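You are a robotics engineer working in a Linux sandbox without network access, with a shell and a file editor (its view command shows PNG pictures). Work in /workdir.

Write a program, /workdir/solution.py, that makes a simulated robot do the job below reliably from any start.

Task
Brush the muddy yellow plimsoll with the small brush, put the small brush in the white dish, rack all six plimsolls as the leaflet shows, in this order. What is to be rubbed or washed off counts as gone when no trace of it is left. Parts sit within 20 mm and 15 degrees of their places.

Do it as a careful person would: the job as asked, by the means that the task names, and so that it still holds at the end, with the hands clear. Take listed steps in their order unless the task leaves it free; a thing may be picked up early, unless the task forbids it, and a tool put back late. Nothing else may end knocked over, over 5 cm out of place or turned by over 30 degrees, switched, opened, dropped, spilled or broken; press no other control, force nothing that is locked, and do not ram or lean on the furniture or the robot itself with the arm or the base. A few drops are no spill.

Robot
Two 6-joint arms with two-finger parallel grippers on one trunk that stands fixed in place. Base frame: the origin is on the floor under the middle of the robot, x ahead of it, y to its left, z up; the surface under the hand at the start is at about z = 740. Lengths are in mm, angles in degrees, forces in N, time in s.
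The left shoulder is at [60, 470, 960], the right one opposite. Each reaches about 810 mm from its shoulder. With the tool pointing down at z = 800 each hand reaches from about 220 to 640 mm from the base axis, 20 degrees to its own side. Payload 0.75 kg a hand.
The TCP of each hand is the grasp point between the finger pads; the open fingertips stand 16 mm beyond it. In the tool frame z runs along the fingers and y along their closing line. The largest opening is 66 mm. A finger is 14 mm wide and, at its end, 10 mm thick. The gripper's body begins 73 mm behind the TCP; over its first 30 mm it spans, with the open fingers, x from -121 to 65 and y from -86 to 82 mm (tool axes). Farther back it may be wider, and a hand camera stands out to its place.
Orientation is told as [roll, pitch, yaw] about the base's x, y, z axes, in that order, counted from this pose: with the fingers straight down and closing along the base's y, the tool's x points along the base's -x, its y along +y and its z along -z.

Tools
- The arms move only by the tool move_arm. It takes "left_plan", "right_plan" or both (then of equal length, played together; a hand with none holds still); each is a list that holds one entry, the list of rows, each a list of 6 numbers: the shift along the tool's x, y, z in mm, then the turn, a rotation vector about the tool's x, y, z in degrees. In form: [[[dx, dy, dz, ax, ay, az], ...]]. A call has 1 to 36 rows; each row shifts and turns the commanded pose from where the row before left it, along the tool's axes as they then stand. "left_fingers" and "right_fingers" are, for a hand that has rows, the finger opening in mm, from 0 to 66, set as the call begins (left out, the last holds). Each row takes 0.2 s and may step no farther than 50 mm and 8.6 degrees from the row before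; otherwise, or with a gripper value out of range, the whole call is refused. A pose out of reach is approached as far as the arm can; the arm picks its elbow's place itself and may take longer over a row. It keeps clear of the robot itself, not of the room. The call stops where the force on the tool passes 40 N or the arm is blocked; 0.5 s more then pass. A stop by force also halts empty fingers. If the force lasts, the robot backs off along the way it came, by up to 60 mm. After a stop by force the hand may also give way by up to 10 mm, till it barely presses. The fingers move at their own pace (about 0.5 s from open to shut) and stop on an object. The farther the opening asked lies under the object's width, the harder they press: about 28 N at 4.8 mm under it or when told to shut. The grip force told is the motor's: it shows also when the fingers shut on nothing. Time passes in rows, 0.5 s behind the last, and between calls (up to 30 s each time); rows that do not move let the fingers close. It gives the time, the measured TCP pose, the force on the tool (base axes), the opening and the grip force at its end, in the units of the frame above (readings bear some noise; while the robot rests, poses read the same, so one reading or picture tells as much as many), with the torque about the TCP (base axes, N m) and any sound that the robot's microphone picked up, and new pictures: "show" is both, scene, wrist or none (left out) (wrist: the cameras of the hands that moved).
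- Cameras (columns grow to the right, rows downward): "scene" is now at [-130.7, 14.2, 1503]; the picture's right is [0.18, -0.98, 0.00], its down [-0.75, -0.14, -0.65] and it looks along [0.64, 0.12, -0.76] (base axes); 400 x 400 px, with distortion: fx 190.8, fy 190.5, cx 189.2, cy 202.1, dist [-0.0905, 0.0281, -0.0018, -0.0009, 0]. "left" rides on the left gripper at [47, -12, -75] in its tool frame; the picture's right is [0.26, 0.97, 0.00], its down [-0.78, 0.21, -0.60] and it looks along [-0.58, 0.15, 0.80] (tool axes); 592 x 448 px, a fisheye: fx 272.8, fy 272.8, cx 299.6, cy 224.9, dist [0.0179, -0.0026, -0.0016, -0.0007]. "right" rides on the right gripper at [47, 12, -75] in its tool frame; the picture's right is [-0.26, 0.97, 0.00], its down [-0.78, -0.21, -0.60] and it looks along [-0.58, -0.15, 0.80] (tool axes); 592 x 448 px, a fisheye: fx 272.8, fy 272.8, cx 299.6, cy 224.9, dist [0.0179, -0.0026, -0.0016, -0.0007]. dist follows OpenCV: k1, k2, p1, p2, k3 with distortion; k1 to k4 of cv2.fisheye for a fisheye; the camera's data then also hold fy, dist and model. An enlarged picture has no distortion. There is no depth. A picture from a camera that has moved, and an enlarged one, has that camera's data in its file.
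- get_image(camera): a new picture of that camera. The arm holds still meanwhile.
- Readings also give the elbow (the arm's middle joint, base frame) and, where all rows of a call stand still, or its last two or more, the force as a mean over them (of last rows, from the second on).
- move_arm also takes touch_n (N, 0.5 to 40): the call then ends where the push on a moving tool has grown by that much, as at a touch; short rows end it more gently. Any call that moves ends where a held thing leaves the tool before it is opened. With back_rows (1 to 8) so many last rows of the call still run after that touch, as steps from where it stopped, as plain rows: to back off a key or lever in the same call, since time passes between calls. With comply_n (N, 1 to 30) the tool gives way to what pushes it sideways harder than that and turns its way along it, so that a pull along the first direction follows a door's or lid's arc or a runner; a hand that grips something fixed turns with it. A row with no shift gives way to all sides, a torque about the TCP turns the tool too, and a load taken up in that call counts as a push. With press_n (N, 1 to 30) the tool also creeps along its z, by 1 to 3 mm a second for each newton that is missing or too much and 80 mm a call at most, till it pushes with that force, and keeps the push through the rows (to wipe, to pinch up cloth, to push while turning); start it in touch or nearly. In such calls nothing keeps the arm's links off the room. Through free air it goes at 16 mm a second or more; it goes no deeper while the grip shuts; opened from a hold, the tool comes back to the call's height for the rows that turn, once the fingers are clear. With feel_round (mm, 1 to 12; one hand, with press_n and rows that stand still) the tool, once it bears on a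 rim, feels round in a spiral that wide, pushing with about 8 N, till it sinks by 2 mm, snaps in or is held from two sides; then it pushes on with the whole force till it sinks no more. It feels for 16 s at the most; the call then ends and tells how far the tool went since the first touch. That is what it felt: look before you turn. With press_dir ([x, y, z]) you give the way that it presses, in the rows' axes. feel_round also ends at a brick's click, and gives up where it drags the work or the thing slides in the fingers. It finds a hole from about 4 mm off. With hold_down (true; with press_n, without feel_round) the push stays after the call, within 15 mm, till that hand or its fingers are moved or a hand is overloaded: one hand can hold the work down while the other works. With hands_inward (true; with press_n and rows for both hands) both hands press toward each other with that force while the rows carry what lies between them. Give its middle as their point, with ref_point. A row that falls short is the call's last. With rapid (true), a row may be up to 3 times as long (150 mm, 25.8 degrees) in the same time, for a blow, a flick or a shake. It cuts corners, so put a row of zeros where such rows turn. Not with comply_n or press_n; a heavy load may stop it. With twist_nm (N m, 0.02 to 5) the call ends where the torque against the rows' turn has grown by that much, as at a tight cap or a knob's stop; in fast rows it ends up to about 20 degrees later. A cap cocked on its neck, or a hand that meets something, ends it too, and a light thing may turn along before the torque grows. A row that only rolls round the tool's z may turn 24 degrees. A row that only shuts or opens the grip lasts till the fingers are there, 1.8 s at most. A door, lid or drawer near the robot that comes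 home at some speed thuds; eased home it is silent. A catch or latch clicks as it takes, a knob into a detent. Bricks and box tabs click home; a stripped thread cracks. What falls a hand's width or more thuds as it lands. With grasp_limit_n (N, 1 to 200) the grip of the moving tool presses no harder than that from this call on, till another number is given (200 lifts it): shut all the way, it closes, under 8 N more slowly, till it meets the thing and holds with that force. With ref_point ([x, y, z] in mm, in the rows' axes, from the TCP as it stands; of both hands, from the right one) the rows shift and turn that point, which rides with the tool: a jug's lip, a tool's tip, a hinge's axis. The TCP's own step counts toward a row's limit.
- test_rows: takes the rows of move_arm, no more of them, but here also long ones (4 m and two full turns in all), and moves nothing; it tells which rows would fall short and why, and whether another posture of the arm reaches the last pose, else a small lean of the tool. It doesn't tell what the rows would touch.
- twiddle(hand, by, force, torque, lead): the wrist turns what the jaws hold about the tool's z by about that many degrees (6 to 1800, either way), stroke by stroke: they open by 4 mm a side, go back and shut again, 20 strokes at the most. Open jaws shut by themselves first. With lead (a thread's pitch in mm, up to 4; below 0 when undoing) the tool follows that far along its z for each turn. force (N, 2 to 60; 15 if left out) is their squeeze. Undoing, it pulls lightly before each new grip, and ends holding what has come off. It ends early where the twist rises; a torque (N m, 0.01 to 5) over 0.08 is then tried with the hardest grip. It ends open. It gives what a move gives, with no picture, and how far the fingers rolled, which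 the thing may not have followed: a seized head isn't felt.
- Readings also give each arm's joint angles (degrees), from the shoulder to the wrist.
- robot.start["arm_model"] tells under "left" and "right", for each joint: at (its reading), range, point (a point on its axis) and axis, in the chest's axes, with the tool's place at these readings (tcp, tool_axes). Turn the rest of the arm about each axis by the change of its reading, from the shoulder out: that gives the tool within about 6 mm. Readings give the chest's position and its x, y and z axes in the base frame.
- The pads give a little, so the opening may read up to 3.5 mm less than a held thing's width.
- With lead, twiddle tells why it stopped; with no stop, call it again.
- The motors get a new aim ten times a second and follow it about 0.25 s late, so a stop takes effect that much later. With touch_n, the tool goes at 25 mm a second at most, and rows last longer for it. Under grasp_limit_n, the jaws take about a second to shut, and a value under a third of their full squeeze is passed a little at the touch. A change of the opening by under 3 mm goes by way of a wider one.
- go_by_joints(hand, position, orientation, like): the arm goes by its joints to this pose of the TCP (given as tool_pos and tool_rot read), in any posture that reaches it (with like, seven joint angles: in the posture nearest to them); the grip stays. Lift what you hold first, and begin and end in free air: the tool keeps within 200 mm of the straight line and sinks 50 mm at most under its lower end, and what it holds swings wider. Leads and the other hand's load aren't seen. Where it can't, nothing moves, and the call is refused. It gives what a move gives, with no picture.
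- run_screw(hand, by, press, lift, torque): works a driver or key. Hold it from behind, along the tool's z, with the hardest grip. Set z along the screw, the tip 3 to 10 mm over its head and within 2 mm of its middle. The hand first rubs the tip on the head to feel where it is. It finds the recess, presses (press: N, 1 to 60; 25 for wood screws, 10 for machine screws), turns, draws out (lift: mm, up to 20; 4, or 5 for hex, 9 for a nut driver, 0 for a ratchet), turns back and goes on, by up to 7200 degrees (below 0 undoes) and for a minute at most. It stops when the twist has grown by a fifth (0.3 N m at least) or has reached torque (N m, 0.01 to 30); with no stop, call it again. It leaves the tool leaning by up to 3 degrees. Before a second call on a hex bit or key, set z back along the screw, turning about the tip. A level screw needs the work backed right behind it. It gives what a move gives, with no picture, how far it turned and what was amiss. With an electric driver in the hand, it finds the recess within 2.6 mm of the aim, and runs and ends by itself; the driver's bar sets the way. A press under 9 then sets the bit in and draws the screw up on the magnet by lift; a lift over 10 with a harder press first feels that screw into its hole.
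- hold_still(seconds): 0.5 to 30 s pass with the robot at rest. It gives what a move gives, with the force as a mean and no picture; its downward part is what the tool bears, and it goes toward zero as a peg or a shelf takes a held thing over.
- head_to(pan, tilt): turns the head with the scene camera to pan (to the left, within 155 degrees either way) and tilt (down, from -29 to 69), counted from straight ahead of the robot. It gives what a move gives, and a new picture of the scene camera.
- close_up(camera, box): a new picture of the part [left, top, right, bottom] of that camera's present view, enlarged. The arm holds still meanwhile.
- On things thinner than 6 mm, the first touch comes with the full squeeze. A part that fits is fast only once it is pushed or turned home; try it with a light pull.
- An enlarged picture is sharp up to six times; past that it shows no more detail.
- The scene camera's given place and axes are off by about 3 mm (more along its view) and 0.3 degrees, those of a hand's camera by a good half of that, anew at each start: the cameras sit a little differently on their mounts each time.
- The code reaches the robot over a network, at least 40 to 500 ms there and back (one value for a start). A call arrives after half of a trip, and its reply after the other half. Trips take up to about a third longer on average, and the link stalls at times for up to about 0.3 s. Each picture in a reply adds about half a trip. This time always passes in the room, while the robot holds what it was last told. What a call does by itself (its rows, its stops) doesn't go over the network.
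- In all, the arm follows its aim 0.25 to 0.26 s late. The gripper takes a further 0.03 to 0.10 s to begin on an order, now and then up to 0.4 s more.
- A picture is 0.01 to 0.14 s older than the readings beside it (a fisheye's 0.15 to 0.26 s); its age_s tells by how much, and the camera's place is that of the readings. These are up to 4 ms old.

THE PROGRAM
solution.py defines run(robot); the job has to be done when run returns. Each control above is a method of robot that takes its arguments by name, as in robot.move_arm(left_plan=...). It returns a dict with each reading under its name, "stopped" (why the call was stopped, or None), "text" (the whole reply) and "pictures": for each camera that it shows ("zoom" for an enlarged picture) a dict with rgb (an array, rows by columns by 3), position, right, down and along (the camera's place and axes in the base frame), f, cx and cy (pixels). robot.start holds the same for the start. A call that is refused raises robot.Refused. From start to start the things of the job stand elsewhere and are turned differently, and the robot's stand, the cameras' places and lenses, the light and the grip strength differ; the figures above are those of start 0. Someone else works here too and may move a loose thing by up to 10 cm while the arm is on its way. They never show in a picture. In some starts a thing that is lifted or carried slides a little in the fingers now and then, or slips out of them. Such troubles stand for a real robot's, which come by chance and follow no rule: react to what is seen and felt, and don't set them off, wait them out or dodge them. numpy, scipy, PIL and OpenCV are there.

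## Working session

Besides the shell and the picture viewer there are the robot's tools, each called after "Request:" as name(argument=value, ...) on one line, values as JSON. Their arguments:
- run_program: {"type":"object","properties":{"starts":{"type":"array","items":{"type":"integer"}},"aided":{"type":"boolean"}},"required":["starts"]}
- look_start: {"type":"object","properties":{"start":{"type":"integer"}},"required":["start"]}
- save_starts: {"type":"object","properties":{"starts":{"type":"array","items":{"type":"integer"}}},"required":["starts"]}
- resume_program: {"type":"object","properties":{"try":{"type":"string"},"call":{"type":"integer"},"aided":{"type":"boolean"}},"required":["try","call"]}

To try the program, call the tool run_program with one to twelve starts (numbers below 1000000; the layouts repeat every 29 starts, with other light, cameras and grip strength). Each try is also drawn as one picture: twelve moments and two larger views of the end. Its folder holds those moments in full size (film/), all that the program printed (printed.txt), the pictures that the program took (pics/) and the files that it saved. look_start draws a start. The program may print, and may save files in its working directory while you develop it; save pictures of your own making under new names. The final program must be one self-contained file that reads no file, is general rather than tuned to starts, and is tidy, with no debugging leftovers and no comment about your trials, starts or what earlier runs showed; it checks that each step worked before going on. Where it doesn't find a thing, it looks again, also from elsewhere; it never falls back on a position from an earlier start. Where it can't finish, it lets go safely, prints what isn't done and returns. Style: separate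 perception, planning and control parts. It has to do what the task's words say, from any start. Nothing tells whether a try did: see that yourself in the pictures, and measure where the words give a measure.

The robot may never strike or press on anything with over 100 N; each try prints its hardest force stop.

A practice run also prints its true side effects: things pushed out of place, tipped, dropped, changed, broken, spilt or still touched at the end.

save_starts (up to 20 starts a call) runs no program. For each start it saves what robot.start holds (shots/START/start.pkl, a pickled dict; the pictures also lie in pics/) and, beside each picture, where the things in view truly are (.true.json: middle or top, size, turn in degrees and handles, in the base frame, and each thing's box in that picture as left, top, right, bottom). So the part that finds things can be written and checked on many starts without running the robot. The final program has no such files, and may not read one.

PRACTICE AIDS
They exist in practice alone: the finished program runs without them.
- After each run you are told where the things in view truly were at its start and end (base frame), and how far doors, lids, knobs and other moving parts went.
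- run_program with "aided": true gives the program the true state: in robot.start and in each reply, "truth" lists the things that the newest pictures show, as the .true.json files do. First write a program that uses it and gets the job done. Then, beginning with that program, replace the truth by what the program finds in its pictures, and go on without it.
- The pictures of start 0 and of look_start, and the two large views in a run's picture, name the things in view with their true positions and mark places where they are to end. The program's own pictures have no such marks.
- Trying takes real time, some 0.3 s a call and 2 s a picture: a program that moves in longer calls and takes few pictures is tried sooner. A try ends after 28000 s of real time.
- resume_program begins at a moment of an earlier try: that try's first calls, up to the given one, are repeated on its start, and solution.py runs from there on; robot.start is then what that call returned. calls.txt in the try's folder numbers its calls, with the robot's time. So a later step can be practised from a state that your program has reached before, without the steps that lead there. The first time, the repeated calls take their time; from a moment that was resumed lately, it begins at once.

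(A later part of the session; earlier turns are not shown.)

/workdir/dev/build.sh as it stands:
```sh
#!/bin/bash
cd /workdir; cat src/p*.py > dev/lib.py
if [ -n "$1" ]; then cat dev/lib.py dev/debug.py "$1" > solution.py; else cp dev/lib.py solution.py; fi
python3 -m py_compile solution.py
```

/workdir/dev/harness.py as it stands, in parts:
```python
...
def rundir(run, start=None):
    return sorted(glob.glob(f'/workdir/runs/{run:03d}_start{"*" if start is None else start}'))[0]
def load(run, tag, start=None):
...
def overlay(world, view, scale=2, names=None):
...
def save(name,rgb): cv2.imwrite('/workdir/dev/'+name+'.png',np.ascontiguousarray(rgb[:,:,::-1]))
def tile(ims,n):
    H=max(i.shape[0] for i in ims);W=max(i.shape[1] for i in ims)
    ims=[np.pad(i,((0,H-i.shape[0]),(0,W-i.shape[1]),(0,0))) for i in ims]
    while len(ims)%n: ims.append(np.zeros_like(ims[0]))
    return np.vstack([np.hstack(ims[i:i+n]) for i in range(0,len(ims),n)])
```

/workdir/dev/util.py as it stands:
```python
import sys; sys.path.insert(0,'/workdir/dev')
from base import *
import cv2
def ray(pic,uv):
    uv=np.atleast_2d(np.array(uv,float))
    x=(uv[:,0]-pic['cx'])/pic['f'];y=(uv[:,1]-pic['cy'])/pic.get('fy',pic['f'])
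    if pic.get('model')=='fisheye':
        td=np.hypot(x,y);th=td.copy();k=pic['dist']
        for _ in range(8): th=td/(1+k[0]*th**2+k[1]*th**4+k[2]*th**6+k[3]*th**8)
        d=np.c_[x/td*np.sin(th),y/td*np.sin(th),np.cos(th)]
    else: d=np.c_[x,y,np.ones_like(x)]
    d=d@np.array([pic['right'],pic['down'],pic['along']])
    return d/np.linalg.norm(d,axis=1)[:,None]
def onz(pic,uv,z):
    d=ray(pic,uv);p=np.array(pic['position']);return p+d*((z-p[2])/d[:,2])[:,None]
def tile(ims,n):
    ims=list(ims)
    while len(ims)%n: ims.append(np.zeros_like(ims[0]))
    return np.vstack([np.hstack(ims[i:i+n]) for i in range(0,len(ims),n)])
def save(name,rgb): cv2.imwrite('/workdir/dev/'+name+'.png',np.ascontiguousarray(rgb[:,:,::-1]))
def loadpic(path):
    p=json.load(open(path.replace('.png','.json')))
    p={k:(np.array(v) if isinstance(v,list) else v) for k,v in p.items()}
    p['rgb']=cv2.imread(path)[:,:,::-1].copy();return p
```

```bash
cd /workdir; cat src/p5_control.py; cat dev/debug.py dev/e0.py dev/harness.py
```

```text
# =============================================================================
# Control: the arms
# =============================================================================

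BRISK, CAREFUL, SCRUBBING, CREEPING = 35.0, 14.0, 10.0, 5.0      # mm a row
MOST_ROWS, STILL = 36, [0.0] * 6


def between(a, b):
    """Joint angles in small steps from a, exclusive, to b."""
    return np.linspace(a, b, int(abs(b - a).max() / 0.5) + 2)[1:]


class Arm:
    """Turns joint paths into rows, leading each joint by the lag that its friction causes."""

    def __init__(self, hand):
        self.hand, self.opening, self.opening_sent = hand, FULLY_OPEN, None
        self.learnt = np.zeros((2, 6))

    def lag(self, joints):
        """Command less reading when running forwards and backwards; the shoulder's grows with the reach."""
        reach = np.hypot(*(tool_at(self.hand, joints) - SHOULDER[self.hand])[:2, 3]) / 500
        return self.learnt + [[0.1, 0.35 - 0.7 * reach, 0.15, 0.2, 0.2, 0.2],
                              [-0.1, -0.25 - 1.55 * reach, -0.7, -0.2, -0.25, -0.2]]

    def rest_at(self, stance):
        """Take the command to be where the arm stands, as it is after a stop."""
        self.aim, self.aimed, self.run = stance.tool, stance.joints, np.zeros(6)

    def rows(self, stance, path, pace):
        """Rows along the waypoints, of at most `pace` mm each and slowing down at the end."""
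        aims, lead, self.run = [self.aimed], self.aimed - stance.joints, np.zeros(6)
        way = np.zeros(6)
        for a, b in zip([stance.joints] + path, path):
            self.run = np.where(self.run * (b - a) < 0, 0, self.run) + b - a
            way = np.where(abs(self.run) > 0.15, np.sign(self.run), way)
            aims += list(between(a, b) + np.select([way > 0, way < 0], self.lag(b), lead))
        fine = [self.aim] + [tool_at(self.hand, joints) for a, b in zip(aims, aims[1:]) for joints in between(a, b)]
        steps = np.array([gap(a, b) for a, b in zip(fine, fine[1:])])
        done = np.r_[0, np.cumsum(np.maximum(steps[:, 0] / pace, steps[:, 1] / min(7.5, pace / 3)))]
        sizes = np.r_[0.5, np.ones(max(0, int(done[-1]))), 0.5, 0.2]
        rows = []
        for place in np.interp(np.cumsum(sizes) / sizes.sum() * done[-1], done, np.arange(len(fine))):
            k = min(int(place), len(fine) - 2)
            aim = blend(fine[k], fine[k + 1], place - k)
            rows.append(step_between(self.aim, aim).tolist())
            self.aim = aim
        self.aimed = aims[-1]
        return rows

    def learn(self, stance):
        """Joints that have just run some way show their lag in that direction."""
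        surplus = self.aimed - stance.joints - self.lag(stance.joints)
        self.learnt = np.clip(self.learnt + np.array([self.run > 0.8, self.run < -0.8]) * surplus / 2, -0.7, 0.7)


class Motion:
    """Moves the hands and keeps the world's record of how they stand."""

    def __init__(self, robot, world, planner):
        self.robot, self.world, self.planner = robot, world, planner
        self.arms = {hand: Arm(hand) for hand in HANDS}
        for hand, arm in self.arms.items():
            # Sending the arm to where it stands makes its commanded pose known.
            arm.rest_at(Stance(robot.start, hand))
            self.note(robot.go_by_joints(hand=hand, position=list(robot.start[f"{hand}_tool_pos"]),
                                         orientation=list(robot.start[f"{hand}_tool_rot"]),
                                         like=list(robot.start[f"{hand}_joint angles"])))

    def note(self, reply):
        self.world.stances = {hand: Stance(reply, hand) for hand in HANDS}

    def send(self, hand, rows, **options):
        arm = self.arms[hand]
        for first in range(0, len(rows), MOST_ROWS):
            orders = {f"{hand}_plan": [rows[first:first + MOST_ROWS]]}
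            if arm.opening != arm.opening_sent:
                orders[f"{hand}_fingers"] = arm.opening_sent = float(arm.opening)
            reply = self.robot.move_arm(**orders, **options)
            self.note(reply)
            if reply["stopped"] or "out of reach" in reply["text"]:
                arm.rest_at(self.world.stances[hand])
                raise Trouble(f"the {hand} arm stopped: {reply['stopped'] or 'out of reach'}")
        return reply

    def follow(self, hand, path, pace, free=True):
        """Go along joint waypoints; only moves through free air tell the joints' lag."""
        arm = self.arms[hand]
        self.send(hand, arm.rows(self.world.stances[hand], path, pace) + [STILL] * 2)
        if free:
            arm.learn(self.world.stances[hand])

    def travel(self, hand, tool):
        self.follow(hand, self.planner.route(hand, tool, self.arms[hand].opening), BRISK)

    def slide(self, hand, tool, pace=CAREFUL, free=True):
        self.follow(hand, self.planner.line(hand, [tool]), pace, free)

    def settle(self, hand, tool, pace=CAREFUL):
        """Go straight to a pose, and correct once if the hand is not there."""
        for _ in range(2):
            self.slide(hand, tool, pace)
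            miss = gap(self.world.tool(hand), tool)[0]
            if miss > 12:
                raise Trouble(f"the {hand} hand is held up {miss:.0f} mm short of its aim")
            if miss < 3.5:
                return

    def fingers(self, hand, opening):
        self.arms[hand].opening = opening
        self.send(hand, [STILL] * 4)
        return self.world.stances[hand].opening

    def rise(self, hand, but=()):
        """Draw the hand and its load up, sliding out first from under whatever is above them."""
        aside = self.planner.way_up(hand, but)
        if aside is None and self.world.held_by(hand):
            raise Trouble(f"the {self.world.held_by(hand)} can't be lifted from where it is")
        if aside is not None and max(gap(aside, self.world.tool(hand))) > 1:
            self.slide(hand, raised(aside, 1), CREEPING, free=False)
        self.slide(hand, raised(self.world.tool(hand), HOVER))

    def park(self, hand):
        if gap(self.world.tool(hand), PARKED[hand])[0] > 40:
            self.travel(hand, PARKED[hand])


# =============================================================================
# Control: the cameras
# =============================================================================

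SHAPES = {"rack": RACK, "leaflet": LEAFLET, "dish": DISH, **PLIMSOLLS, "brush": BRUSH}
WORK_AREA = grid((170, 760), (-520, 720), [TABLE_Z])


class Lookout:
    """Takes pictures and keeps the world up to date with them."""

    def __init__(self, robot, world, planner, motion):
        self.robot, self.world, self.planner, self.motion = robot, world, planner, motion
        self.head = View("scene", robot.start["pictures"]["scene"], world.stances)
        for hand in HANDS:
            camera = View(hand, robot.start["pictures"][hand], world.stances).pose
            world.mounts[hand] = inverse(pose_read(robot.start, hand)) @ camera

    def from_hand(self, hand):
        return self.world.view(hand, self.motion.send(hand, [STILL], show="wrist")["pictures"][hand])

    def zoom(self, whole, points, least):
        """An enlarged square of a camera's picture around the points, at least so many pixels wide."""
        pixels = whole.pixels(carry(inverse(self.world.camera(whole)), points))
        size = np.array(whole.rgb.shape[1::-1])
        side = min(max(least, np.ptp(pixels, axis=0).max()), size.min())
        corner = np.clip((pixels.min(0) + pixels.max(0) - side) / 2, 0, size - side)
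        reply = self.robot.close_up(camera=whole.camera, box=[int(v) for v in (*corner, *(corner + side))])
        return self.world.view(whole.camera, reply["pictures"]["zoom"])

    def close_view(self, point, taken):
        """The sharpest picture of a place from the head; one already taken, if it is well inside that."""
        for view in taken:
            pixel = view.pixels(carry(inverse(self.world.camera(view)), point))
            if abs(pixel / view.rgb.shape[1::-1] - 0.5).max() < 0.24:
                return view
        taken.append(self.zoom(self.head, [point], 66))
        return taken[-1]

    def missing(self):
        return [name for name in SHAPES if name not in self.world.things]

    def rests(self, name):
        """The ways in which a thing may be lying."""
        levels = [TABLE_Z] + ([TABLE_Z + RACK.TOP] if name in (*PLIMSOLLS, "brush") else [])
        return [shift(z=level) for level in levels]

    def find_from_head(self, name, overview, taken):
        world, shape, rests = self.world, SHAPES[name], self.rests(name)
        if shape in (RACK, LEAFLET):
            return world.search(overview, name, shape, rests, 0.5)
        tried = []
        for rest in rests:
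            for guess in world.guesses(overview, shape, rest, 6):
                if world.vacant(name, shape, guess):
                    view = self.close_view(guess[:3, 3], taken)
                    if view not in tried and world.search(view, name, shape, rests, 0.76):
                        return True
                    tried.append(view)
        return False

    def survey(self):
        """From the head: forget what is gone from its place, and seek all that isn't known."""
        world, taken = self.world, []
        for name in [name for name, thing in world.things.items() if thing.shape not in (RACK, LEAFLET)]:
            if not world.things[name].hand:
                world.loosen(name, World.NUDGED)
                if world.observe(self.close_view(world.pose(name)[:3, 3], taken)).lacks(name):
                    world.forget(name)
        if self.missing():
            overview, seen = self.zoom(self.head, WORK_AREA, 100), len(taken)
            for name in self.missing():
                self.find_from_head(name, overview, taken)
            for view in taken[seen:]:
                world.observe(view)

    def seek_in(self, view):
        """Seek all that is missing in a hand's picture."""
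        for name in self.missing():
            if name != "leaflet":
                self.world.search(view, name, SHAPES[name], self.rests(name), 0.76)
        return not set(self.missing()) - {"leaflet"}

    def roam(self, hands):
        """Seek what is missing with the hands' cameras: where it last was, then along the rack."""
        world = self.world
        spots = [world.last_seen[name] for name in self.missing() if name in world.last_seen]
        spots += list(carry(world.pose("rack"), grid((0, -170), (-220, 220, 0, -400, 400), [0])))
        for spot in spots:
            hand = min(hands, key=lambda hand: np.linalg.norm(SHOULDER[hand][:3, 3] - spot))
            if not world.held_by(other(hand)):
                self.motion.park(other(hand))
            for tool in self.planner.lookouts(hand, spot):
                self.motion.travel(hand, tool)
                view = self.from_hand(hand)
                world.observe(view)
                if self.seek_in(view):
                    return
        raise Trouble("not found: the " + " and the ".join(self.missing()))

    def calibrate(self, hand):
        """Learn an arm's errors, by looking from three sides at the shoes nearest to it."""
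        spots = sorted((self.world.pose(name)[:3, 3] for name in PLIMSOLLS if name in self.world.things),
                       key=lambda spot: np.linalg.norm(spot - SHOULDER[hand][:3, 3]))
        known = 0
        for tool in self.planner.lookouts(hand, np.mean(spots[:3] or [self.world.pose("rack")[:3, 3]], axis=0)):
            self.motion.travel(hand, tool)
            view = self.from_hand(hand)
            known += bool(self.world.observe(view) if known else self.world.calibrate(view))
        if known < 2:
            raise Trouble(f"the {hand} camera's pictures don't match the head's")

    def check(self, hand, name, needed=True):
        """Look with the hand: a thing, and those near the hand, have to be where they are thought to be."""
        world, view = self.world, self.from_hand(hand)
        fit = world.follow(view, name)
        if world.things[name].hand and fit.share(name) < 0.4:
            raise Trouble(f"the {name} can't be made out in the {hand} hand")
        gone = [key for key, thing in world.things.items() if thing.shape not in (RACK, LEAFLET) and not thing.hand
                and (not fit.shows(key) if key == name and needed else
                     fit.lacks(key) and np.linalg.norm((world.pose(key) - world.tool(hand))[:2, 3]) < 150)]
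        if gone:
            for key in gone:
                world.forget(key)
            self.seek_in(view)
            raise Trouble("not where it was: the " + " and the ".join(gone))
        return view

    def mud(self, hand, name):
        """How much mud the hand's camera sees on a shoe's toe."""
        toe = grid((32, 70), (-20, 20), [27])
        self.motion.travel(hand, self.planner.viewpoint(hand, name, toe))
        close = self.zoom(self.check(hand, name), carry(self.world.pose(name), toe + (toe - toe.mean(0)) * 1.2), 75)
        self.world.observe(close)
        return self.world.mud(close, name)


# =============================================================================
# Control: pushing, taking, brushing and leaving
# =============================================================================

class Handling:
    def __init__(self, world, planner, motion, lookout):
        self.world, self.planner, self.motion, self.lookout = world, planner, motion, lookout

    def push(self, name, push):
        """Come down beside a thing, push it, and see where it has got to."""
        world, motion, hand, before = self.world, self.motion, push.hand, self.world.pose(name)
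        motion.arms[hand].opening = push.opening
        motion.travel(hand, raised(push.start, HOVER))
        world.loosen(name, World.NUDGED)
        for height in (48, 0):
            self.lookout.check(hand, name, needed=False)
            if max(gap(before, world.pose(name))) > 4:
                return
            motion.settle(hand, raised(push.start, height))
        motion.slide(hand, push.end, CREEPING, free=False)
        world.put(name, SHAPES[name], push.outcome, World.UNKNOWN)
        motion.slide(hand, blend(push.end, push.start, min(1, 5 / gap(push.end, push.start)[0])), CREEPING, free=False)
        motion.rise(hand, [name])
        world.forget(name)
        motion.fingers(hand, FULLY_OPEN)
        if not self.lookout.seek_in(self.lookout.from_hand(hand)):
            self.lookout.roam([hand])

    def pick(self, hand, name, grasp):
        """Come down on a thing, looking on the way, shut the fingers on it and lift it."""
        world, motion, shape, before = self.world, self.motion, SHAPES[name], self.world.pose(name)
        motion.arms[hand].opening = shape.width + PLAY
        motion.travel(hand, raised(before @ grasp, HOVER))
        world.loosen(name, World.NUDGED)
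        for height in (38, 0):
            self.lookout.check(hand, name)
            if max(gap(before, world.pose(name))) > 8:
                raise Trouble(f"the {name} lies otherwise than was thought")
            motion.settle(hand, raised(world.pose(name) @ grasp, height))
        pose, width = world.pose(name), motion.fingers(hand, 0)
        if abs(width - shape.width) > 9:
            raise Trouble(f"the fingers shut to {width:.0f} mm on the {name}")
        world.put(name, shape, inverse(world.tool(hand)) @ pose, World.IN_HAND, hand)
        motion.rise(hand)
        self.lookout.check(hand, name)

    def tool_for(self, name, place):
        return place.where(self.world) @ inverse(self.world.grip(name))

    def lower(self, hand, name, place, heights):
        """Bring a held thing over a place and down by stages, looking before each."""
        for height in heights:
            self.lookout.check(hand, name)
            self.motion.settle(hand, raised(self.tool_for(name, place), height))

    def let_go(self, hand):
        """Open the fingers a little and draw them up."""
        world, name = self.world, self.world.held_by(hand)
        pose = world.pose(name)
        self.motion.fingers(hand, min(FULLY_OPEN, world.stances[hand].opening + 12))
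        world.put(name, SHAPES[name], flat(*pose[:3, 3], yaw_of(pose)), World.LET_GO)
        self.motion.rise(hand, [name])

    def place(self, hand, name, place):
        self.motion.travel(hand, raised(self.tool_for(name, place), HOVER))
        self.lower(hand, name, place, (30, 7))
        self.motion.slide(hand, raised(self.tool_for(name, place), -1), CREEPING, free=False)
        self.let_go(hand)
        self.lookout.check(hand, name)

    def scrub(self, hand, place, depth):
        """Bear on a place with the bristles and go to and fro; the soft joints turn depth into force."""
        self.lower(hand, "brush", place, [12])
        tool, along = raised(self.tool_for("brush", place), -depth), place.where(self.world)[:3, X] * place.stroke
        self.motion.slide(hand, tool, CREEPING, free=False)
        strokes = [shift(*along * side) @ tool for side in (1, -1) * 3 + (0,)]
        self.motion.follow(hand, self.planner.line(hand, strokes), SCRUBBING, free=False)
        self.motion.slide(hand, raised(tool, depth + 25))
        self.world.loosen(place.base, World.NUDGED)

    def withdraw(self, hand):
        """After trouble: note what has left the hand, free the fingers, and get clear of the table."""
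        world, name, opening = self.world, self.world.held_by(hand), self.world.stances[hand].opening
        if name and opening < 15:
            print(f"the {name} has slipped out of the {hand} hand")
            world.forget(name)
        if not world.held_by(hand) and self.motion.arms[hand].opening < opening - 3:
            self.motion.fingers(hand, min(FULLY_OPEN, opening + 12))
        if self.planner.obstacles([world.held_by(hand)]).clearance(world.tool(hand), self.planner.bulk(hand, opening)) < 20:
            self.motion.rise(hand)

    def set_aside(self, hand):
        """Put what the hand holds down in the first free place that it reaches."""
        name = self.world.held_by(hand)
        for place in self.planner.free_places(name) if name else ():
            if np.isfinite(self.planner.leaving(name, self.planner.options(name)[:1], place)[0]):
                return self.place(hand, name, place)
        if name:
            self.let_go(hand)


# ---- development only
import pickle, time
def overlay(world, view, scale=2, names=None):
    im = cv2.resize(view.rgb, None, fx=scale, fy=scale)
    m = cv2.resize(view.covered, None, fx=scale, fy=scale) > 0.5
    im[m] = im[m] * 0.7 + np.array([0, 0, 60])
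    for name in names or world.things:
        local = world.seen_from(view, [name], world.values)[0]
        for tint, p, o, a in world.things[name].shape.edges(inverse(local)[:3, 3]):
            q = carry(local, p)
            for uv in view.pixels(q[unit(q)[:, 2] > 0.2]):
                cv2.circle(im, tuple(np.clip(np.round((uv + .5) * scale - .5), -999, 9999).astype(int)), 1, (0, 255, 0), -1)
    return im

np.set_printoptions(precision=1, suppress=True, linewidth=200)
class Spy:
    """Wraps the robot: logs calls."""
    def __init__(self, robot):
        self.robot, self.start, self.Refused, self.log, self.truth = robot, robot.start, robot.Refused, [], {}
    def __getattr__(self, name):
        def call(**k):
            r = getattr(self.robot, name)(**k)
            self.n = len(self.log) + 1
            self.log.append((name, k, r))
            for t in r.get('truth', []) or []:
                if 'centre' in t: self.truth[t['name'].replace('muddy', 'left')] = t
            if name == 'move_arm':
                h = 'left' if 'left_plan' in k else 'right'
                print(f"  #{self.n} t{r['t']:.0f} {h} rows {len(k[h+'_plan'][0])} pos {r[h+'_tool_pos']} F {r[h+'_ft_force']} w {r[h+'_gripper_width']} g {r[h+'_grasp_force']}", r['stopped'] or '', *[l for l in r['text'].splitlines() if 'sound' in l or 'reach' in l])
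            return r
        return call
def dump(world, view, tag):
    state = dict(values=world.values, spread=world.spread, slots=world.slots, things={n: (t.anchor, t.hand) for n, t in world.things.items()},
                 stances={h: s.__dict__ for h, s in world.stances.items()})
    if view is not None:
        state['view'] = {k: v for k, v in view.__dict__.items() if k not in ('tints', 'rgb', 'covered', 'stances')}
        state['view_stances'] = {h: s.__dict__ for h, s in view.stances.items()}
        state['rgb'] = cv2.imencode('.jpg', view.rgb, [cv2.IMWRITE_JPEG_QUALITY, 97])[1]
        state['covered'] = cv2.imencode('.png', view.covered.astype(np.uint8))[1]
    pickle.dump(state, open(tag + '.pkl', 'wb'))
_obs = World.observe
_count = [0]
def _observe(self, view, *a, **k):
    fit = _obs(self, view, *a, **k)
    _count[0] += 1
    print(f"  obs {_count[0]} {view.camera}", ' '.join(f"{''.join(w[0] for w in n.split()) if ' ' in n else n}:{a}/{b}" for n, (a, b) in fit.counts.items() if b > 10),
          *[f"grip {step_between(t.anchor, self.grip(n))}" for n, t in self.things.items() if t.hand])
    cv2.imwrite(f'obs{_count[0]:03d}.jpg', overlay(self, view, 1)[:, :, ::-1])
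    dump(self, view, f'obs{_count[0]:03d}')
    return fit
World.observe = _observe
_follow = Motion.follow
def _fo(self, hand, path, *a, **k):
    _follow(self, hand, path, *a, **k)
    s = self.world.stances[hand]; arm = self.arms[hand]
    with np.printoptions(precision=2):
        print('     miss', (tool_at(hand, s.joints) - tool_at(hand, path[-1]))[:3, 3].round(1), 'q', s.joints.round(), 'run', arm.run.round(1), 'lag', arm.aimed - s.joints)
Motion.follow = _fo
LAGS = []
_learn = Arm.learn
def _le(self, stance):
    LAGS.append((self.hand, stance.joints, self.run.copy(), self.aimed - stance.joints, self.opening)); pickle.dump(LAGS, open('lags.pkl', 'wb'))
    _learn(self, stance)
Arm.learn = _le
def rectify(world, view, name, scale=8):
    """The toe of a shoe seen from straight above."""
    shape = world.things[name].shape
    P = shape.surface(8, 14, 200, 200)[0].reshape(-1, 3)
    from scipy.interpolate import griddata
    xs, ys = np.meshgrid(np.arange(20, 78, 1 / scale), np.arange(29, -29, -1 / scale))
    z = griddata(P[::7, :2], P[::7, 2], (xs, ys), fill_value=12)
    return sample(view.rgb, view.pixels(carry(world.seen_from(view, [name], world.values)[0], np.stack([xs, ys, z], -1))))

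def short(n): return ''.join(w[0] for w in n.split()) if ' ' in n else n
def desc(p): return f"({p[0,3]:.0f},{p[1,3]:.0f},{p[2,3]-740:.0f} y{yaw_of(p):.0f} t{tilt_of(p):.0f})"
def wrap(cls, name, before=None, after=None):
    orig = getattr(cls, name)
    def f(self, *a, **k):
        t0 = time.process_time()
        if before: before(self, *a, **k)
        r = orig(self, *a, **k)
        if after: after(self, r, time.process_time() - t0, *a, **k)
        return r
    setattr(cls, name, f)
wrap(Planner, 'next_leg', after=lambda s, l, t, n, g: print(f"LEG {short(n)} from {desc(s.world.pose(n))} {l.hand} cost {l.cost:.1f} final {l.final} to {desc(l.place.where(s.world))} grasp x {l.grasp[0,3]:.0f} axis {l.grasp[:3,2]} [{t:.0f}s]"))
wrap(PushPlanner, 'plan', after=lambda s, p, t: print("PUSH", p and f"{p.hand} open {p.opening} {p.start[:3,3]} -> {p.end[:3,3]} axis {p.start[:3,2].round(2)} from {desc(s.chart.frame @ flat(0,0,0,np.degrees(s.state[2])))} expect {desc(p.outcome)} [{t:.0f}s]"))
wrap(Handling, 'push', after=lambda s, r, t, n, p: print("PUSHED to", n in s.world.things and desc(s.world.pose(n))))
wrap(Handling, 'place', after=lambda s, r, t, h, n, p: print("PLACED", short(n), step_between(p.where(s.world), s.world.pose(n))))
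wrap(Job, 'take_stock', after=lambda s, r, t: print("STOCK", *[short(n) + desc(s.world.pose(n)) for n in s.world.things]))
_toes = []
def _mud(s, r, t, v, n):
    print(f"MUD {r:.2f} cap {s.debug[1]:.4f} canvas {s.debug[2]:.4f}")
    _toes.append(rectify(s, v, n)); cv2.imwrite('toe.png', np.hstack(_toes)[:, :, ::-1])
wrap(World, 'mud', after=_mud)
def _srch(s, r, t, v, n, *a):
    _count[1] += 1
    print(f"  search {_count[1]} {v.camera} {short(n)}", desc(s.pose(n)) if r else 'none', f'[{t:.1f}s]')
    if not r: dump(s, v, f'srch{_count[1]:03d}')
_count.append(0)
wrap(World, 'search', after=_srch)
wrap(World, 'search_near', after=lambda s, r, t, v, n, l: print(f"NEAR obs{_count[0]} {short(n)} least {l:.2f} {r} {desc(s.pose(n))} [{t:.1f}s]"))
_run = run
def run(robot):
    t0 = time.process_time()
    _run(Spy(robot))
    print('CPU', time.process_time() - t0)

import sys,time,pickle,json; sys.path.insert(0,'/workdir/dev')
exec(open('/workdir/dev/lib.py').read())
np.set_printoptions(precision=1,suppress=True,linewidth=190)
LAY=pickle.load(open('/workdir/dev/layouts.pkl','rb'))
def stance(hand,tool,opening=66):
    s=Stance.__new__(Stance);s.tool=tool;s.joints=joints_for(hand,tool);s.opening=opening;s.remainder=np.eye(4);return s
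def make(s):
    w=World();w.stances={h:stance(h,PARKED[h]) for h in HANDS}
    for n,p in LAY[s].items():
        if n=='leaflet': p=p.copy();p[0,3]=max(p[0,3],LAY[s]['rack'][0,3]+92)
        w.put(n,SHAPES[n],p,w.FOUND)
    w.note_ground()
    return w,Planner(w)

import glob
def rundir(run, start=None):
    return sorted(glob.glob(f'/workdir/runs/{run:03d}_start{"*" if start is None else start}'))[0]
def load(run, tag, start=None):
    st=pickle.load(open(f"{rundir(run,start)}/{tag if isinstance(tag,str) else 'obs%03d'%tag}.pkl",'rb'))
    def S(d):
        s=Stance.__new__(Stance);s.__dict__.update(d);return s
    w=World();w.values,w.spread,w.slots=st['values'],st['spread'],st['slots']
    w.things={n:Thing(n,SHAPES[n],a,h) for n,(a,h) in st['things'].items()}
    w.stances={h:S(d) for h,d in st['stances'].items()}
    v=None
    if 'view' in st:
        v=View.__new__(View);v.__dict__.update(st['view']);v.stances={h:S(d) for h,d in st['view_stances'].items()}
        v.rgb=cv2.imdecode(st['rgb'],1);v.covered=cv2.imdecode(st['covered'],0).astype(np.float32);v.tints=tints_of(v.rgb)
    return w,v
def overlay(world, view, scale=2, names=None):
    im = cv2.resize(view.rgb, None, fx=scale, fy=scale)
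    for name in names or world.things:
        local = world.seen_from(view, [name], world.values)[0]
        for tint, p, o, a in world.things[name].shape.edges(inverse(local)[:3, 3]):
            q = carry(local, p)
            for uv in view.pixels(q[unit(q)[:, 2] > 0.2]):
                cv2.circle(im, tuple(np.clip(np.round((uv + .5) * scale - .5), -999, 9999).astype(int)), 1, (0, 255, 0), -1)
    return im
def save(name,rgb): cv2.imwrite('/workdir/dev/'+name+'.png',np.ascontiguousarray(rgb[:,:,::-1]))
def tile(ims,n):
    H=max(i.shape[0] for i in ims);W=max(i.shape[1] for i in ims)
    ims=[np.pad(i,((0,H-i.shape[0]),(0,W-i.shape[1]),(0,0))) for i in ims]
    while len(ims)%n: ims.append(np.zeros_like(ims[0]))
    return np.vstack([np.hstack(ims[i:i+n]) for i in range(0,len(ims),n)])
```

```bash
cd /workdir; cat dev/e7.py; cat dev/t16.py; cat dev/log.sh; ls runs/022_start43 | head -100; dev/log.sh 022_start43 200 | tail -60
```

```text
import os
def run(robot):
    start = int(os.getcwd().rsplit('start', 1)[1])
    robot = Spy(robot)
    job = Job(robot)
    w, pl, mo, lo, ha = job.world, job.planner, job.motion, job.lookout, job.handling
    job.take_stock()
    def truth():
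        t = robot.truth.get('left yellow plimsoll'); return t['centre'][:2], t['yaw'], t['tilt']
    leg = job.fetch('brush', lambda: pl.brushing_places(MUDDY, 8, 0, (-90, 90)))
    hand = leg.hand
    b0 = round(yaw_of(leg.place.pose) / 90) * 90
    def touch(slope, roll, bearing, depth, n, stroke=13, look=True):
        places = pl.brushing_places(MUDDY, slope, roll, [bearing])
        if not places or not np.isfinite(pl.leaving('brush', pl.options('brush')[:1], places[0])[0]):
            print('EXP', slope, roll, bearing, 'infeasible'); return
        place = places[0]
        mo.travel(hand, raised(ha.tool_for('brush', place), 45))
        lo.check(hand, MUDDY)
        t0, g0, p0 = truth(), w.grip('brush'), w.pose(MUDDY)
        ha.lower(hand, 'brush', place, [12])
        tool, along = raised(ha.tool_for('brush', place), -depth), place.where(w)[:3, X] * stroke
        mo.slide(hand, tool, CREEPING, free=False)
        f1, m1 = w.stances[hand].force, (w.tool(hand) - tool)[2, 3]
        mo.follow(hand, pl.line(hand, [shift(*along * s) @ tool for s in (1, -1) * n + (0,)]), SCRUBBING, free=False)
        f2, m2 = w.stances[hand].force, (w.tool(hand) - tool)[2, 3]
        mo.slide(hand, raised(tool, depth + 55))
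        w.loosen(MUDDY, World.NUDGED)
        lo.check(hand, MUDDY); lo.check(hand, 'brush')
        print(f'EXP slope {slope} roll {roll} bearing {bearing} depth {depth} n {n}: Fz {f1[2]} {f2[2]} short {m1:.1f} {m2:.1f} truth', t0, '->', truth(), 'est move', step_between(p0, w.pose(MUDDY))[[0, 1, 5]], 'grip', step_between(g0, w.grip('brush')))
        if look: lo.mud(hand, MUDDY)
    plans = {
      14: [(0, 0, b0, 6, 2), (0, 0, b0, 6, 2), (5, 0, b0, 6, 2), (5, 0, b0, 6, 2), (10, 0, b0, 6, 2), (10, 0, b0, 6, 2), (15, 0, b0, 6, 2)],
      43: [(10, 0, b0, 3, 2), (10, 0, b0, 3, 2), (10, 0, b0, 6, 2), (10, 0, b0, 6, 2), (10, 0, b0, 9, 2), (10, 0, b0, 12, 3), (15, 0, b0, 12, 3)],
      72: [(5, 0, b0, 10, 2), (5, 0, b0, 10, 2), (5, 0, b0, 10, 2), (5, 0, b0 + 45, 8, 3), (5, 0, b0 - 45, 8, 3), (10, 0, b0 + 45, 8, 3), (10, 0, b0 - 45, 8, 3)],
      101: [(15, 0, b0, 4, 2), (15, 0, b0, 4, 2), (15, 0, b0, 6, 2), (8, 0, b0 + 90, 6, 3), (8, 0, b0 - 90, 6, 3), (22, 0, b0, 7, 3), (15, 9, b0, 7, 3), (15, -9, b0, 7, 3)]}
    mo.travel(hand, raised(ha.tool_for('brush', leg.place), 60))
    lo.mud(hand, MUDDY)
    for p in plans[start]:
        try: touch(*p)
        except Trouble as e:
            print('trouble', e); job.recover()
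exec(open('/workdir/dev/harness.py').read())
def show(w,v,n,scale=1):
    im=cv2.resize(v.rgb,None,fx=scale,fy=scale)
    local=w.seen_from(v,[n],w.values)[0]
    for tint,p,o,a in w.things[n].shape.edges(inverse(local)[:3,3]):
        ins,found,px,nr=v.find_edges(tint,carry(local,p),o@local[:3,:3].T,a@local[:3,:3].T,4)
        at=v.pixels(carry(local,p))
        for q,i,f in zip(at,ins,found):
            if i: cv2.circle(im,tuple(np.round(q*scale).astype(int)),2,(0,255,0) if f else (255,0,0),-1)
    return im
if __name__=='__main__':
  ims=[]
  for run,start in ((21,27),(18,0)):
    for f in sorted(glob.glob(rundir(run,start)+'/obs*.pkl'))[15:110:2]:
        w,v=load(run,f[-10:-4],start)
        for n,t in w.things.items():
            if t.hand and n in PLIMSOLLS and v.camera==t.hand:
                fit=w.fit(v,[n],(4,))
                if fit.share(n)<0.78:
                    im=show(w,v,n)[:,120:500];cv2.putText(im,f'{run} {f[-7:-4]} {fit.counts[n]}',(3,14),0,.5,(255,255,0));ims.append(im)
  save('m',tile(ims[:10],5))
#!/bin/bash
for d in /workdir/runs/$1*; do echo "== $d"; grep -vE "^  (#|obs|   miss|search [0-9]+ scene)" $d/printed.txt | cut -c1-${2:-200}; done
calls.txt
film
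film.png
lags.pkl
obs001.jpg
obs001.pkl
obs002.jpg
obs002.pkl
obs003.jpg
obs003.pkl
obs004.jpg
obs004.pkl
obs005.jpg
obs005.pkl
obs006.jpg
obs006.pkl
obs007.jpg
obs007.pkl
obs008.jpg
obs008.pkl
obs009.jpg
obs009.pkl
obs010.jpg
obs010.pkl
obs011.jpg
obs011.pkl
obs012.jpg
obs012.pkl
obs013.jpg
obs013.pkl
obs014.jpg
obs014.pkl
obs015.jpg
obs015.pkl
obs016.jpg
obs016.pkl
obs017.jpg
obs017.pkl
obs018.jpg
obs018.pkl
obs019.jpg
obs019.pkl
obs020.jpg
obs020.pkl
obs021.jpg
obs021.pkl
obs022.jpg
obs022.pkl
obs023.jpg
obs023.pkl
obs024.jpg
obs024.pkl
obs025.jpg
obs025.pkl
obs026.jpg
obs026.pkl
obs027.jpg
obs027.pkl
obs028.jpg
obs028.pkl
obs029.jpg
obs029.pkl
obs030.jpg
obs030.pkl
obs031.jpg
obs031.pkl
obs032.jpg
obs032.pkl
obs033.jpg
obs033.pkl
obs034.jpg
obs034.pkl
obs035.jpg
obs035.pkl
obs036.jpg
obs036.pkl
obs037.jpg
obs037.pkl
obs038.jpg
obs038.pkl
obs039.jpg
obs039.pkl
obs040.jpg
obs040.pkl
obs041.jpg
obs041.pkl
obs042.jpg
obs042.pkl
obs043.jpg
obs043.pkl
obs044.jpg
obs044.pkl
obs045.jpg
obs045.pkl
obs046.jpg
obs046.pkl
obs047.jpg
obs047.pkl
obs048.jpg
obs048.pkl
  search 21 right lyp none [1.0s]
  search 22 right lyp none [1.7s]
  search 23 right lyp none [1.0s]
  search 24 right lyp none [1.6s]
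  search 25 right lyp none [0.7s]
  search 26 right lyp none [1.8s]
  search 27 right lyp none [2.4s]
  search 28 right lyp none [2.2s]
  search 29 right lyp none [0.0s]
  search 30 right lyp none [0.0s]
  search 31 right lyp none [1.6s]
  search 32 right lyp none [2.2s]
  search 33 right lyp none [0.0s]
  search 34 right lyp none [1.2s]
  search 35 right lyp none [1.8s]
  search 36 right lyp none [2.4s]
  search 37 right lyp none [2.0s]
  search 38 right lyp none [2.5s]
  search 39 right lyp none [0.9s]
  search 40 right lyp none [1.6s]
  search 41 right lyp none [1.8s]
  search 42 right lyp none [0.2s]
  search 43 right lyp none [0.0s]
  search 44 right lyp none [3.6s]
  search 45 right lyp none [0.0s]
  search 46 right lyp none [1.2s]
  search 47 right lyp none [3.0s]
  search 48 right lyp none [2.0s]
Traceback (most recent call last):
  File "solution.py", line 2084, in run
    try: touch(*p)
         ~~~~~^^^^
  File "solution.py", line 2073, in touch
    lo.check(hand, MUDDY); lo.check(hand, 'brush')
    ~~~~~~~~^^^^^^^^^^^^^
  File "solution.py", line 1670, in check
    raise Trouble("not where it was: the " + " and the ".join(gone))
<run_path>.Trouble: not where it was: the left yellow plimsoll

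During handling of the above exception, another exception occurred:

Traceback (most recent call last):
  File "solution.py", line 2086, in run
    print('trouble', e); job.recover()
                         ~~~~~~~~~~~^^
  File "solution.py", line 1824, in recover
    self.take_stock()
    ~~~~~~~~~~~~~~~^^
  File "solution.py", line 2018, in f
    r = orig(self, *a, **k)
  File "solution.py", line 1843, in take_stock
    self.lookout.roam(self.loaded_hands() or HANDS)
    ~~~~~~~~~~~~~~~~~^^^^^^^^^^^^^^^^^^^^^^^^^^^^^^
  File "solution.py", line 1643, in roam
    raise Trouble("not found: the " + " and the ".join(self.missing()))
<run_path>.Trouble: not found: the left yellow plimsoll
```

```bash
cd /workdir; ./dev/build.sh dev/e0.py; dev/log.sh 022_start43 260 | head -50; cat > dev/t17.py <<'E'
exec(open('/workdir/dev/harness.py').read())
ims=[]
for f in sorted(glob.glob(rundir(22,43)+'/srch*.pkl'))[:14]:
    w,v=load(22,f[-11:-4],43)
    im=overlay(w,v,1); cv2.putText(im,f[-7:-4],(3,14),0,.5,(255,255,0)); ims.append(cv2.resize(im,(444,336)))
save('m',tile(ims[:12],4))
E
OMP_NUM_THREADS=1 python dev/t17.py
```

```text
== /workdir/runs/022_start43
STOCK rack(532,200,0 y0 t0) leaflet(713,230,0 y7 t0) dish(625,-246,-0 y10 t1) lrp(341,-77,0 y9 t0) rrp(343,386,-0 y-171 t0) lyp(371,148,0 y-153 t0) ryp(373,277,0 y-160 t0) lbp(342,13,-0 y-175 t0) rbp(379,563,-0 y22 t0) brush(579,-143,0 y1 t0)
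LEG brush from (579,-143,0 y1 t0) right cost 1.7 final True to (324,124,30 y117 t8) grasp x -15 axis [ 0.3  0.  -0.9] [0s]
MUD 6.48 cap 0.0908 canvas 0.1641
EXP slope 10 roll 0 bearing -90 depth 3 n 2: Fz 5.0 2.7 short 2.1 1.8 truth ([371.0, 149.0], -153.0, 0) -> ([373.0, 153.0], -155.0, 0) est move [-2.8 -2.3 -1.9] grip [ 0.1  0.3 -0.3 -0.5  0.3  0.1]
MUD 5.01 cap 0.0702 canvas 0.1409
EXP slope 10 roll 0 bearing -90 depth 3 n 2: Fz 3.5 2.3 short 1.0 1.8 truth ([373.0, 153.0], -155.0, 0) -> ([373.0, 153.0], -155.0, 0) est move [-0.3 -0.4 -0.5] grip [ 0.1  0.1  0.2 -0.1 -0.1  0.2]
MUD 4.17 cap 0.0584 canvas 0.1205
EXP slope 10 roll 0 bearing -90 depth 6 n 2: Fz 7.1 3.7 short 4.1 3.7 truth ([373.0, 153.0], -155.0, 0) -> ([376.0, 157.0], -159.0, 0) est move [-4.  -2.8 -3.1] grip [-0.1 -0.1 -0.3  0.   0.1  0.1]
MUD 2.74 cap 0.0384 canvas 0.0833
NEAR obs39 lyp least 0.62 False (376,156,0 y-158 t0) [1.2s]
  search 13 right lyp none [2.0s]
trouble not where it was: the left yellow plimsoll
  search 16 right lyp none [2.0s]
  search 17 right lyp none [0.7s]
  search 18 right lyp none [1.5s]
  search 19 right lyp none [2.1s]
  search 20 right lyp none [2.7s]
  search 21 right lyp none [1.0s]
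  search 22 right lyp none [1.7s]
  search 23 right lyp none [1.0s]
  search 24 right lyp none [1.6s]
  search 25 right lyp none [0.7s]
  search 26 right lyp none [1.8s]
  search 27 right lyp none [2.4s]
  search 28 right lyp none [2.2s]
  search 29 right lyp none [0.0s]
  search 30 right lyp none [0.0s]
  search 31 right lyp none [1.6s]
  search 32 right lyp none [2.2s]
  search 33 right lyp none [0.0s]
  search 34 right lyp none [1.2s]
  search 35 right lyp none [1.8s]
  search 36 right lyp none [2.4s]
  search 37 right lyp none [2.0s]
  search 38 right lyp none [2.5s]
  search 39 right lyp none [0.9s]
  search 40 right lyp none [1.6s]
  search 41 right lyp none [1.8s]
  search 42 right lyp none [0.2s]
  search 43 right lyp none [0.0s]
  search 44 right lyp none [3.6s]
  search 45 right lyp none [0.0s]
  search 46 right lyp none [1.2s]
  search 47 right lyp none [3.0s]
  search 48 right lyp none [2.0s]
Traceback (most recent call last):
  File "solution.py", line 2084, in run
    try: touch(*p)
         ~~~~~^^^^
```

View /workdir/dev/m.png

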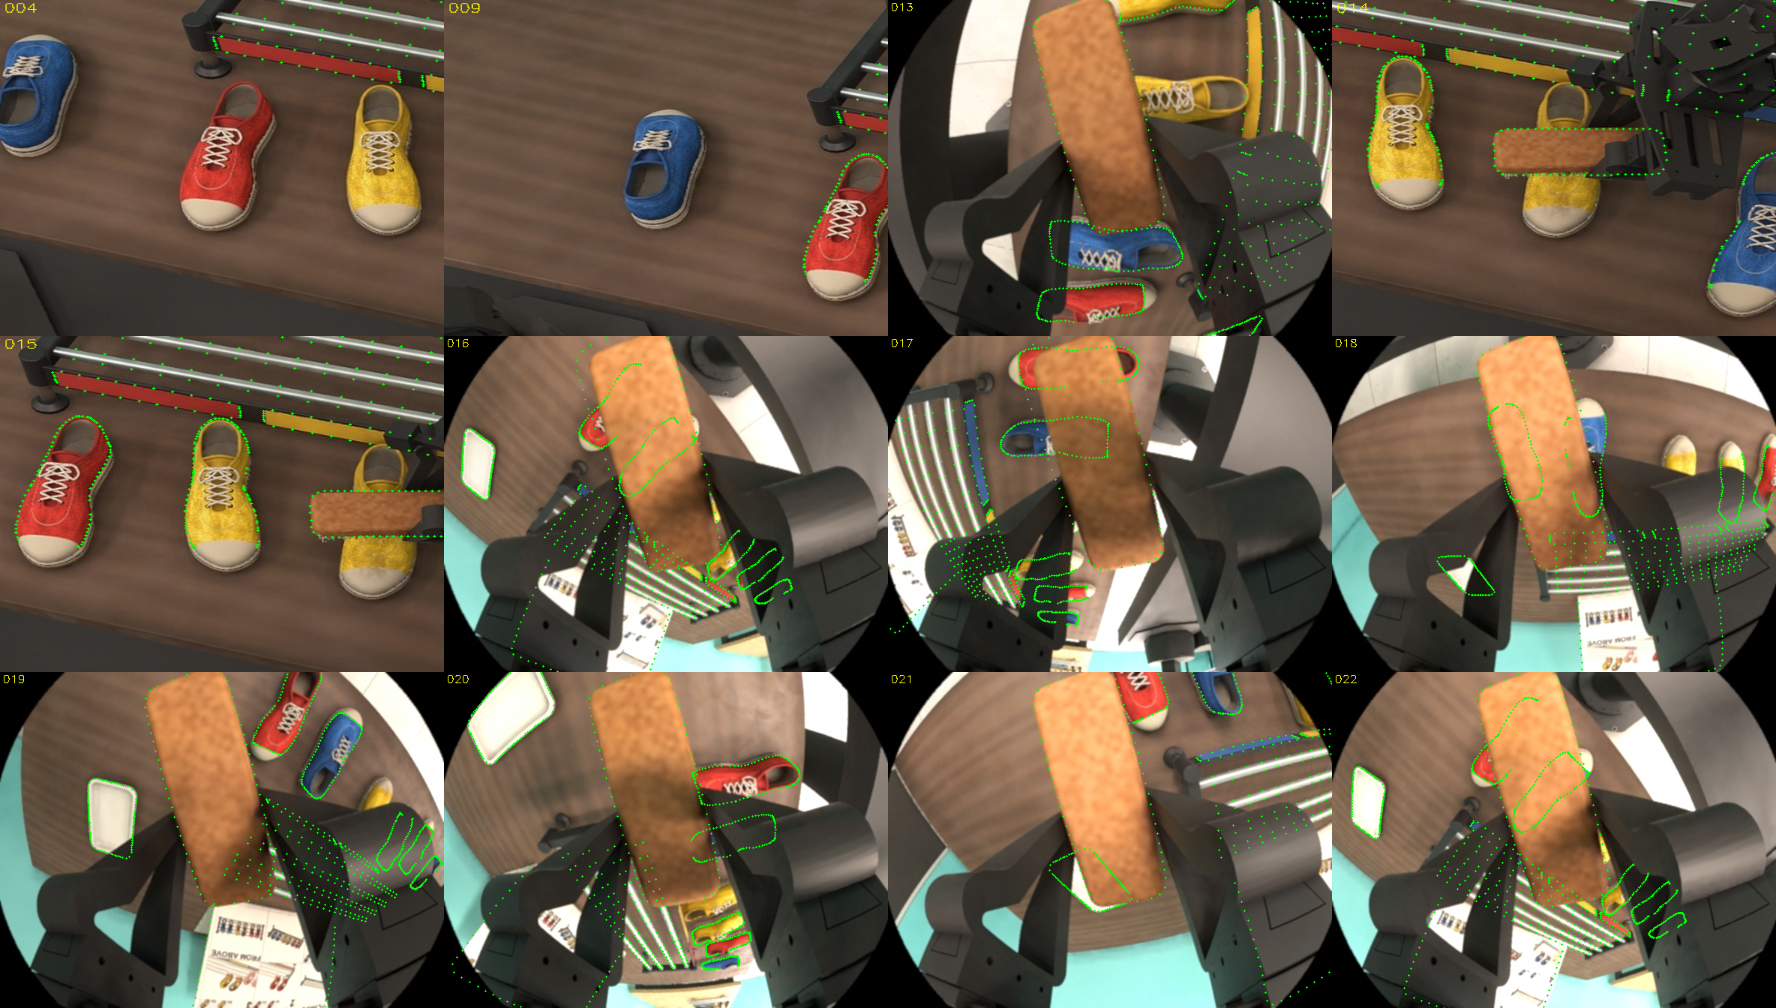

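```bash
cd /workdir; cat dev/sheet.py; grep -E "obs|EXP|MUD" runs/022_start43/printed.txt | sed -n 15,60p | cut -c1-170; python dev/sheet.py runs/022_start43 31 32 33 34 35 36 37 38 39
```

```text
import sys; sys.path.insert(0,'/workdir/dev')
from util import *
import glob
run=glob.glob(f'/workdir/runs/{int(sys.argv[1]):03d}_*')[int(os.environ.get('K',0))] if sys.argv[1].isdigit() else sys.argv[1]
ims=[]
for a in sys.argv[2:]:
    f=f'{run}/obs{int(a):03d}.jpg' if a.isdigit() else sorted(glob.glob(f'{run}/{a}*'))[-1]
    im=cv2.imread(f)[:,:,::-1];k=min(592/im.shape[1],448/im.shape[0]);im=cv2.resize(im,None,fx=k,fy=k)
    c=np.zeros((448,592,3),np.uint8);c[:im.shape[0],:im.shape[1]]=im;cv2.putText(c,a,(3,14),0,.5,(255,255,0));ims.append(c)
save('m',tile(ims,min(3,len(ims))))
  obs 15 right dish:26/26 lrp:23/29 brush:60/60
  obs 16 right rack:17/17 dish:41/42 lrp:32/39 brush:37/37 grip [-0.3 -1.4 -1.   2.   1.   1. ]
  obs 17 right rack:34/34 lrp:17/26 lyp:66/79 brush:23/35 grip [-0.4 -0.7 -0.6  1.   0.6  1.2]
  obs 18 right lyp:27/37 brush:0/11 grip [-0.4 -0.7 -0.6  1.   0.6  1.2]
MUD 6.48 cap 0.0908 canvas 0.1641
  obs 19 right rack:16/19 lrp:38/42 lyp:40/40 ryp:26/27 lbp:16/23 brush:34/35 grip [ 0.3 -0.4 -0.4  0.3  0.7  1.6]
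  obs 20 right rack:16/20 lrp:38/42 lyp:41/41 ryp:27/28 lbp:18/24 brush:35/35 grip [ 0.4 -0.3 -0.4  0.2  1.   1.6]
  obs 21 right rack:21/26 lrp:38/43 lyp:45/45 ryp:37/38 lbp:20/25 brush:35/35 grip [ 0.4 -0.3 -0.8  0.   1.1  1.6]
  obs 22 right rack:21/26 lrp:38/42 lyp:44/44 ryp:39/40 lbp:21/26 brush:34/35 grip [ 0.4 -0.1 -0.7 -0.2  1.   1.6]
EXP slope 10 roll 0 bearing -90 depth 3 n 2: Fz 5.0 2.7 short 2.1 1.8 truth ([371.0, 149.0], -153.0, 0) -> ([373.0, 153.0], -155.0, 0) est move [-2.8 -2.3 -1.9] grip [ 0.
  obs 23 right rack:36/36 lrp:18/25 lyp:68/86 brush:35/36 grip [-0.  -0.1 -1.  -0.2  2.5  1.5]
  obs 24 right lyp:33/42 brush:11/11 grip [-0.2 -0.1 -1.1 -0.3  2.   1.2]
MUD 5.01 cap 0.0702 canvas 0.1409
  obs 25 right rack:16/19 lrp:39/46 lyp:41/41 ryp:35/37 lbp:19/25 brush:35/35 grip [ 0.  -0.1 -0.8 -0.3  1.1  1.2]
  obs 26 right rack:17/20 lrp:39/46 lyp:41/41 ryp:35/37 lbp:19/25 brush:35/35 grip [-0.  -0.2 -0.7 -0.3  1.   1.3]
  obs 27 right rack:22/25 lrp:39/46 lyp:38/38 ryp:35/38 lbp:17/23 brush:35/35 grip [ 0.1 -0.1 -0.6 -0.3  1.   1.3]
  obs 28 right rack:19/26 lrp:39/46 lyp:38/38 ryp:36/39 lbp:20/26 brush:35/35 grip [ 0.1 -0.1 -0.6 -0.4  1.   1.4]
EXP slope 10 roll 0 bearing -90 depth 3 n 2: Fz 3.5 2.3 short 1.0 1.8 truth ([373.0, 153.0], -155.0, 0) -> ([373.0, 153.0], -155.0, 0) est move [-0.3 -0.4 -0.5] grip [ 0.
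  obs 29 right rack:35/35 lrp:17/25 lyp:66/82 brush:35/36 grip [-0.2 -0.1 -0.9 -0.4  2.5  1.3]
  obs 30 right lyp:31/40 brush:11/11 grip [-0.4 -0.1 -1.  -0.5  2.   1. ]
MUD 4.17 cap 0.0584 canvas 0.1205
  obs 31 right rack:18/21 dish:0/16 lrp:39/46 lyp:41/41 ryp:36/38 lbp:22/28 brush:35/35 grip [ 0.2 -0.2 -0.4 -0.5  1.1  1.1]
  obs 32 right rack:18/21 dish:0/16 lrp:39/46 lyp:41/41 ryp:35/38 lbp:20/26 brush:35/35 grip [ 0.3 -0.3 -0.4 -0.6  1.   1.1]
  obs 33 right rack:24/27 lrp:40/47 lyp:34/44 ryp:36/39 lbp:17/23 brush:35/35 grip [ 0.1 -0.2 -0.5 -0.6  1.   1.2]
  obs 34 right rack:20/25 lrp:39/46 lyp:32/41 ryp:36/39 lbp:18/24 brush:34/35 grip [ 0.  -0.3 -0.7 -0.5  1.2  1.2]
EXP slope 10 roll 0 bearing -90 depth 6 n 2: Fz 7.1 3.7 short 4.1 3.7 truth ([373.0, 153.0], -155.0, 0) -> ([376.0, 157.0], -159.0, 0) est move [-4.  -2.8 -3.1] grip [-0.
  obs 35 right rack:9/11 dish:0/15 lrp:36/43 lyp:61/80 brush:34/34 grip [-0.5 -0.1 -0.7 -0.7  2.9  1.1]
  obs 36 right lyp:34/40 brush:11/11 grip [-0.7 -0.1 -0.8 -1.   2.6  1. ]
MUD 2.74 cap 0.0384 canvas 0.0833
  obs 37 right rack:15/20 dish:0/16 lrp:41/48 lyp:36/43 ryp:29/31 lbp:26/32 brush:34/34 grip [-0.1 -0.2 -0.2 -1.   2.   1. ]
  obs 38 right rack:15/20 dish:0/17 lrp:41/48 lyp:36/43 ryp:29/32 lbp:26/32 brush:34/34 grip [-0.  -0.3 -0.2 -1.   1.9  1. ]
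  obs 39 right rack:24/29 lrp:41/48 lyp:18/40 ryp:36/38 lbp:20/26 brush:34/34 grip [ 0.2 -0.3 -0.4 -0.9  1.8  1.1]
NEAR obs39 lyp least 0.62 False (376,156,0 y-158 t0) [1.2s]
  obs 40 scene dish:28/28 grip [ 0.2 -0.3 -0.4 -0.9  1.8  1.1]
  obs 41 scene lrp:99/99 lbp:45/52 grip [ 0.2 -0.3 -0.4 -0.9  1.8  1.1]
  obs 42 scene rack:66/70 rrp:78/86 ryp:81/90 rbp:73/81 grip [ 0.3 -0.3 -0.4 -0.9  1.8  1.1]
  obs 43 scene rack:90/92 rrp:78/86 ryp:87/92 brush:25/25 grip [ 2.4 -0.7  4.6 -0.1 -3.2  0.5]
  obs 44 scene lrp:99/99 lbp:46/52 grip [ 2.2 -0.7  5.2  0.1 -3.2  0.5]
  obs 45 scene rack:13/13 rrp:56/63 rbp:91/100 grip [ 2.3 -0.7  5.2  0.1 -3.2  0.5]
  obs 46 scene rack:52/54 ryp:86/92 lbp:12/16 brush:26/26 grip [ 2.9 -0.7  6.7  0.6 -3.4  0.3]
  obs 47 right rack:102/111 leaflet:2/11 dish:79/79 lrp:21/21 ryp:8/24 brush:18/35 grip [ 4.2 -0.9  5.2  0.6 -6.7  1. ]
  obs 48 right rack:86/86 lrp:33/33 rrp:10/14 lbp:45/45 brush:18/34 grip [ 4.2 -1.3  4.5  1.3 -7.9  0.9]
  obs 49 right rack:25/25 lbp:12/14 brush:29/35 grip [ 2.  -1.2 -0.1  0.5 -1.8  0.6]
  obs 50 right dish:58/58 lrp:77/77 lbp:68/73 brush:35/35 grip [ 2.2 -1.2  0.   0.3  0.3  0.6]
  obs 51 right rack:79/85 dish:48/48 lrp:50/50 rrp:36/39 ryp:25/48 rbp:45/45 brush:31/36 grip [ 2.5 -1.5 -0.7  0.8  1.1  0.4]
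  obs 52 right rack:51/53 lrp:30/30 lbp:47/47 brush:33/33 grip [ 1.6 -1.3 -0.4 -0.1  0.6  0.7]
```

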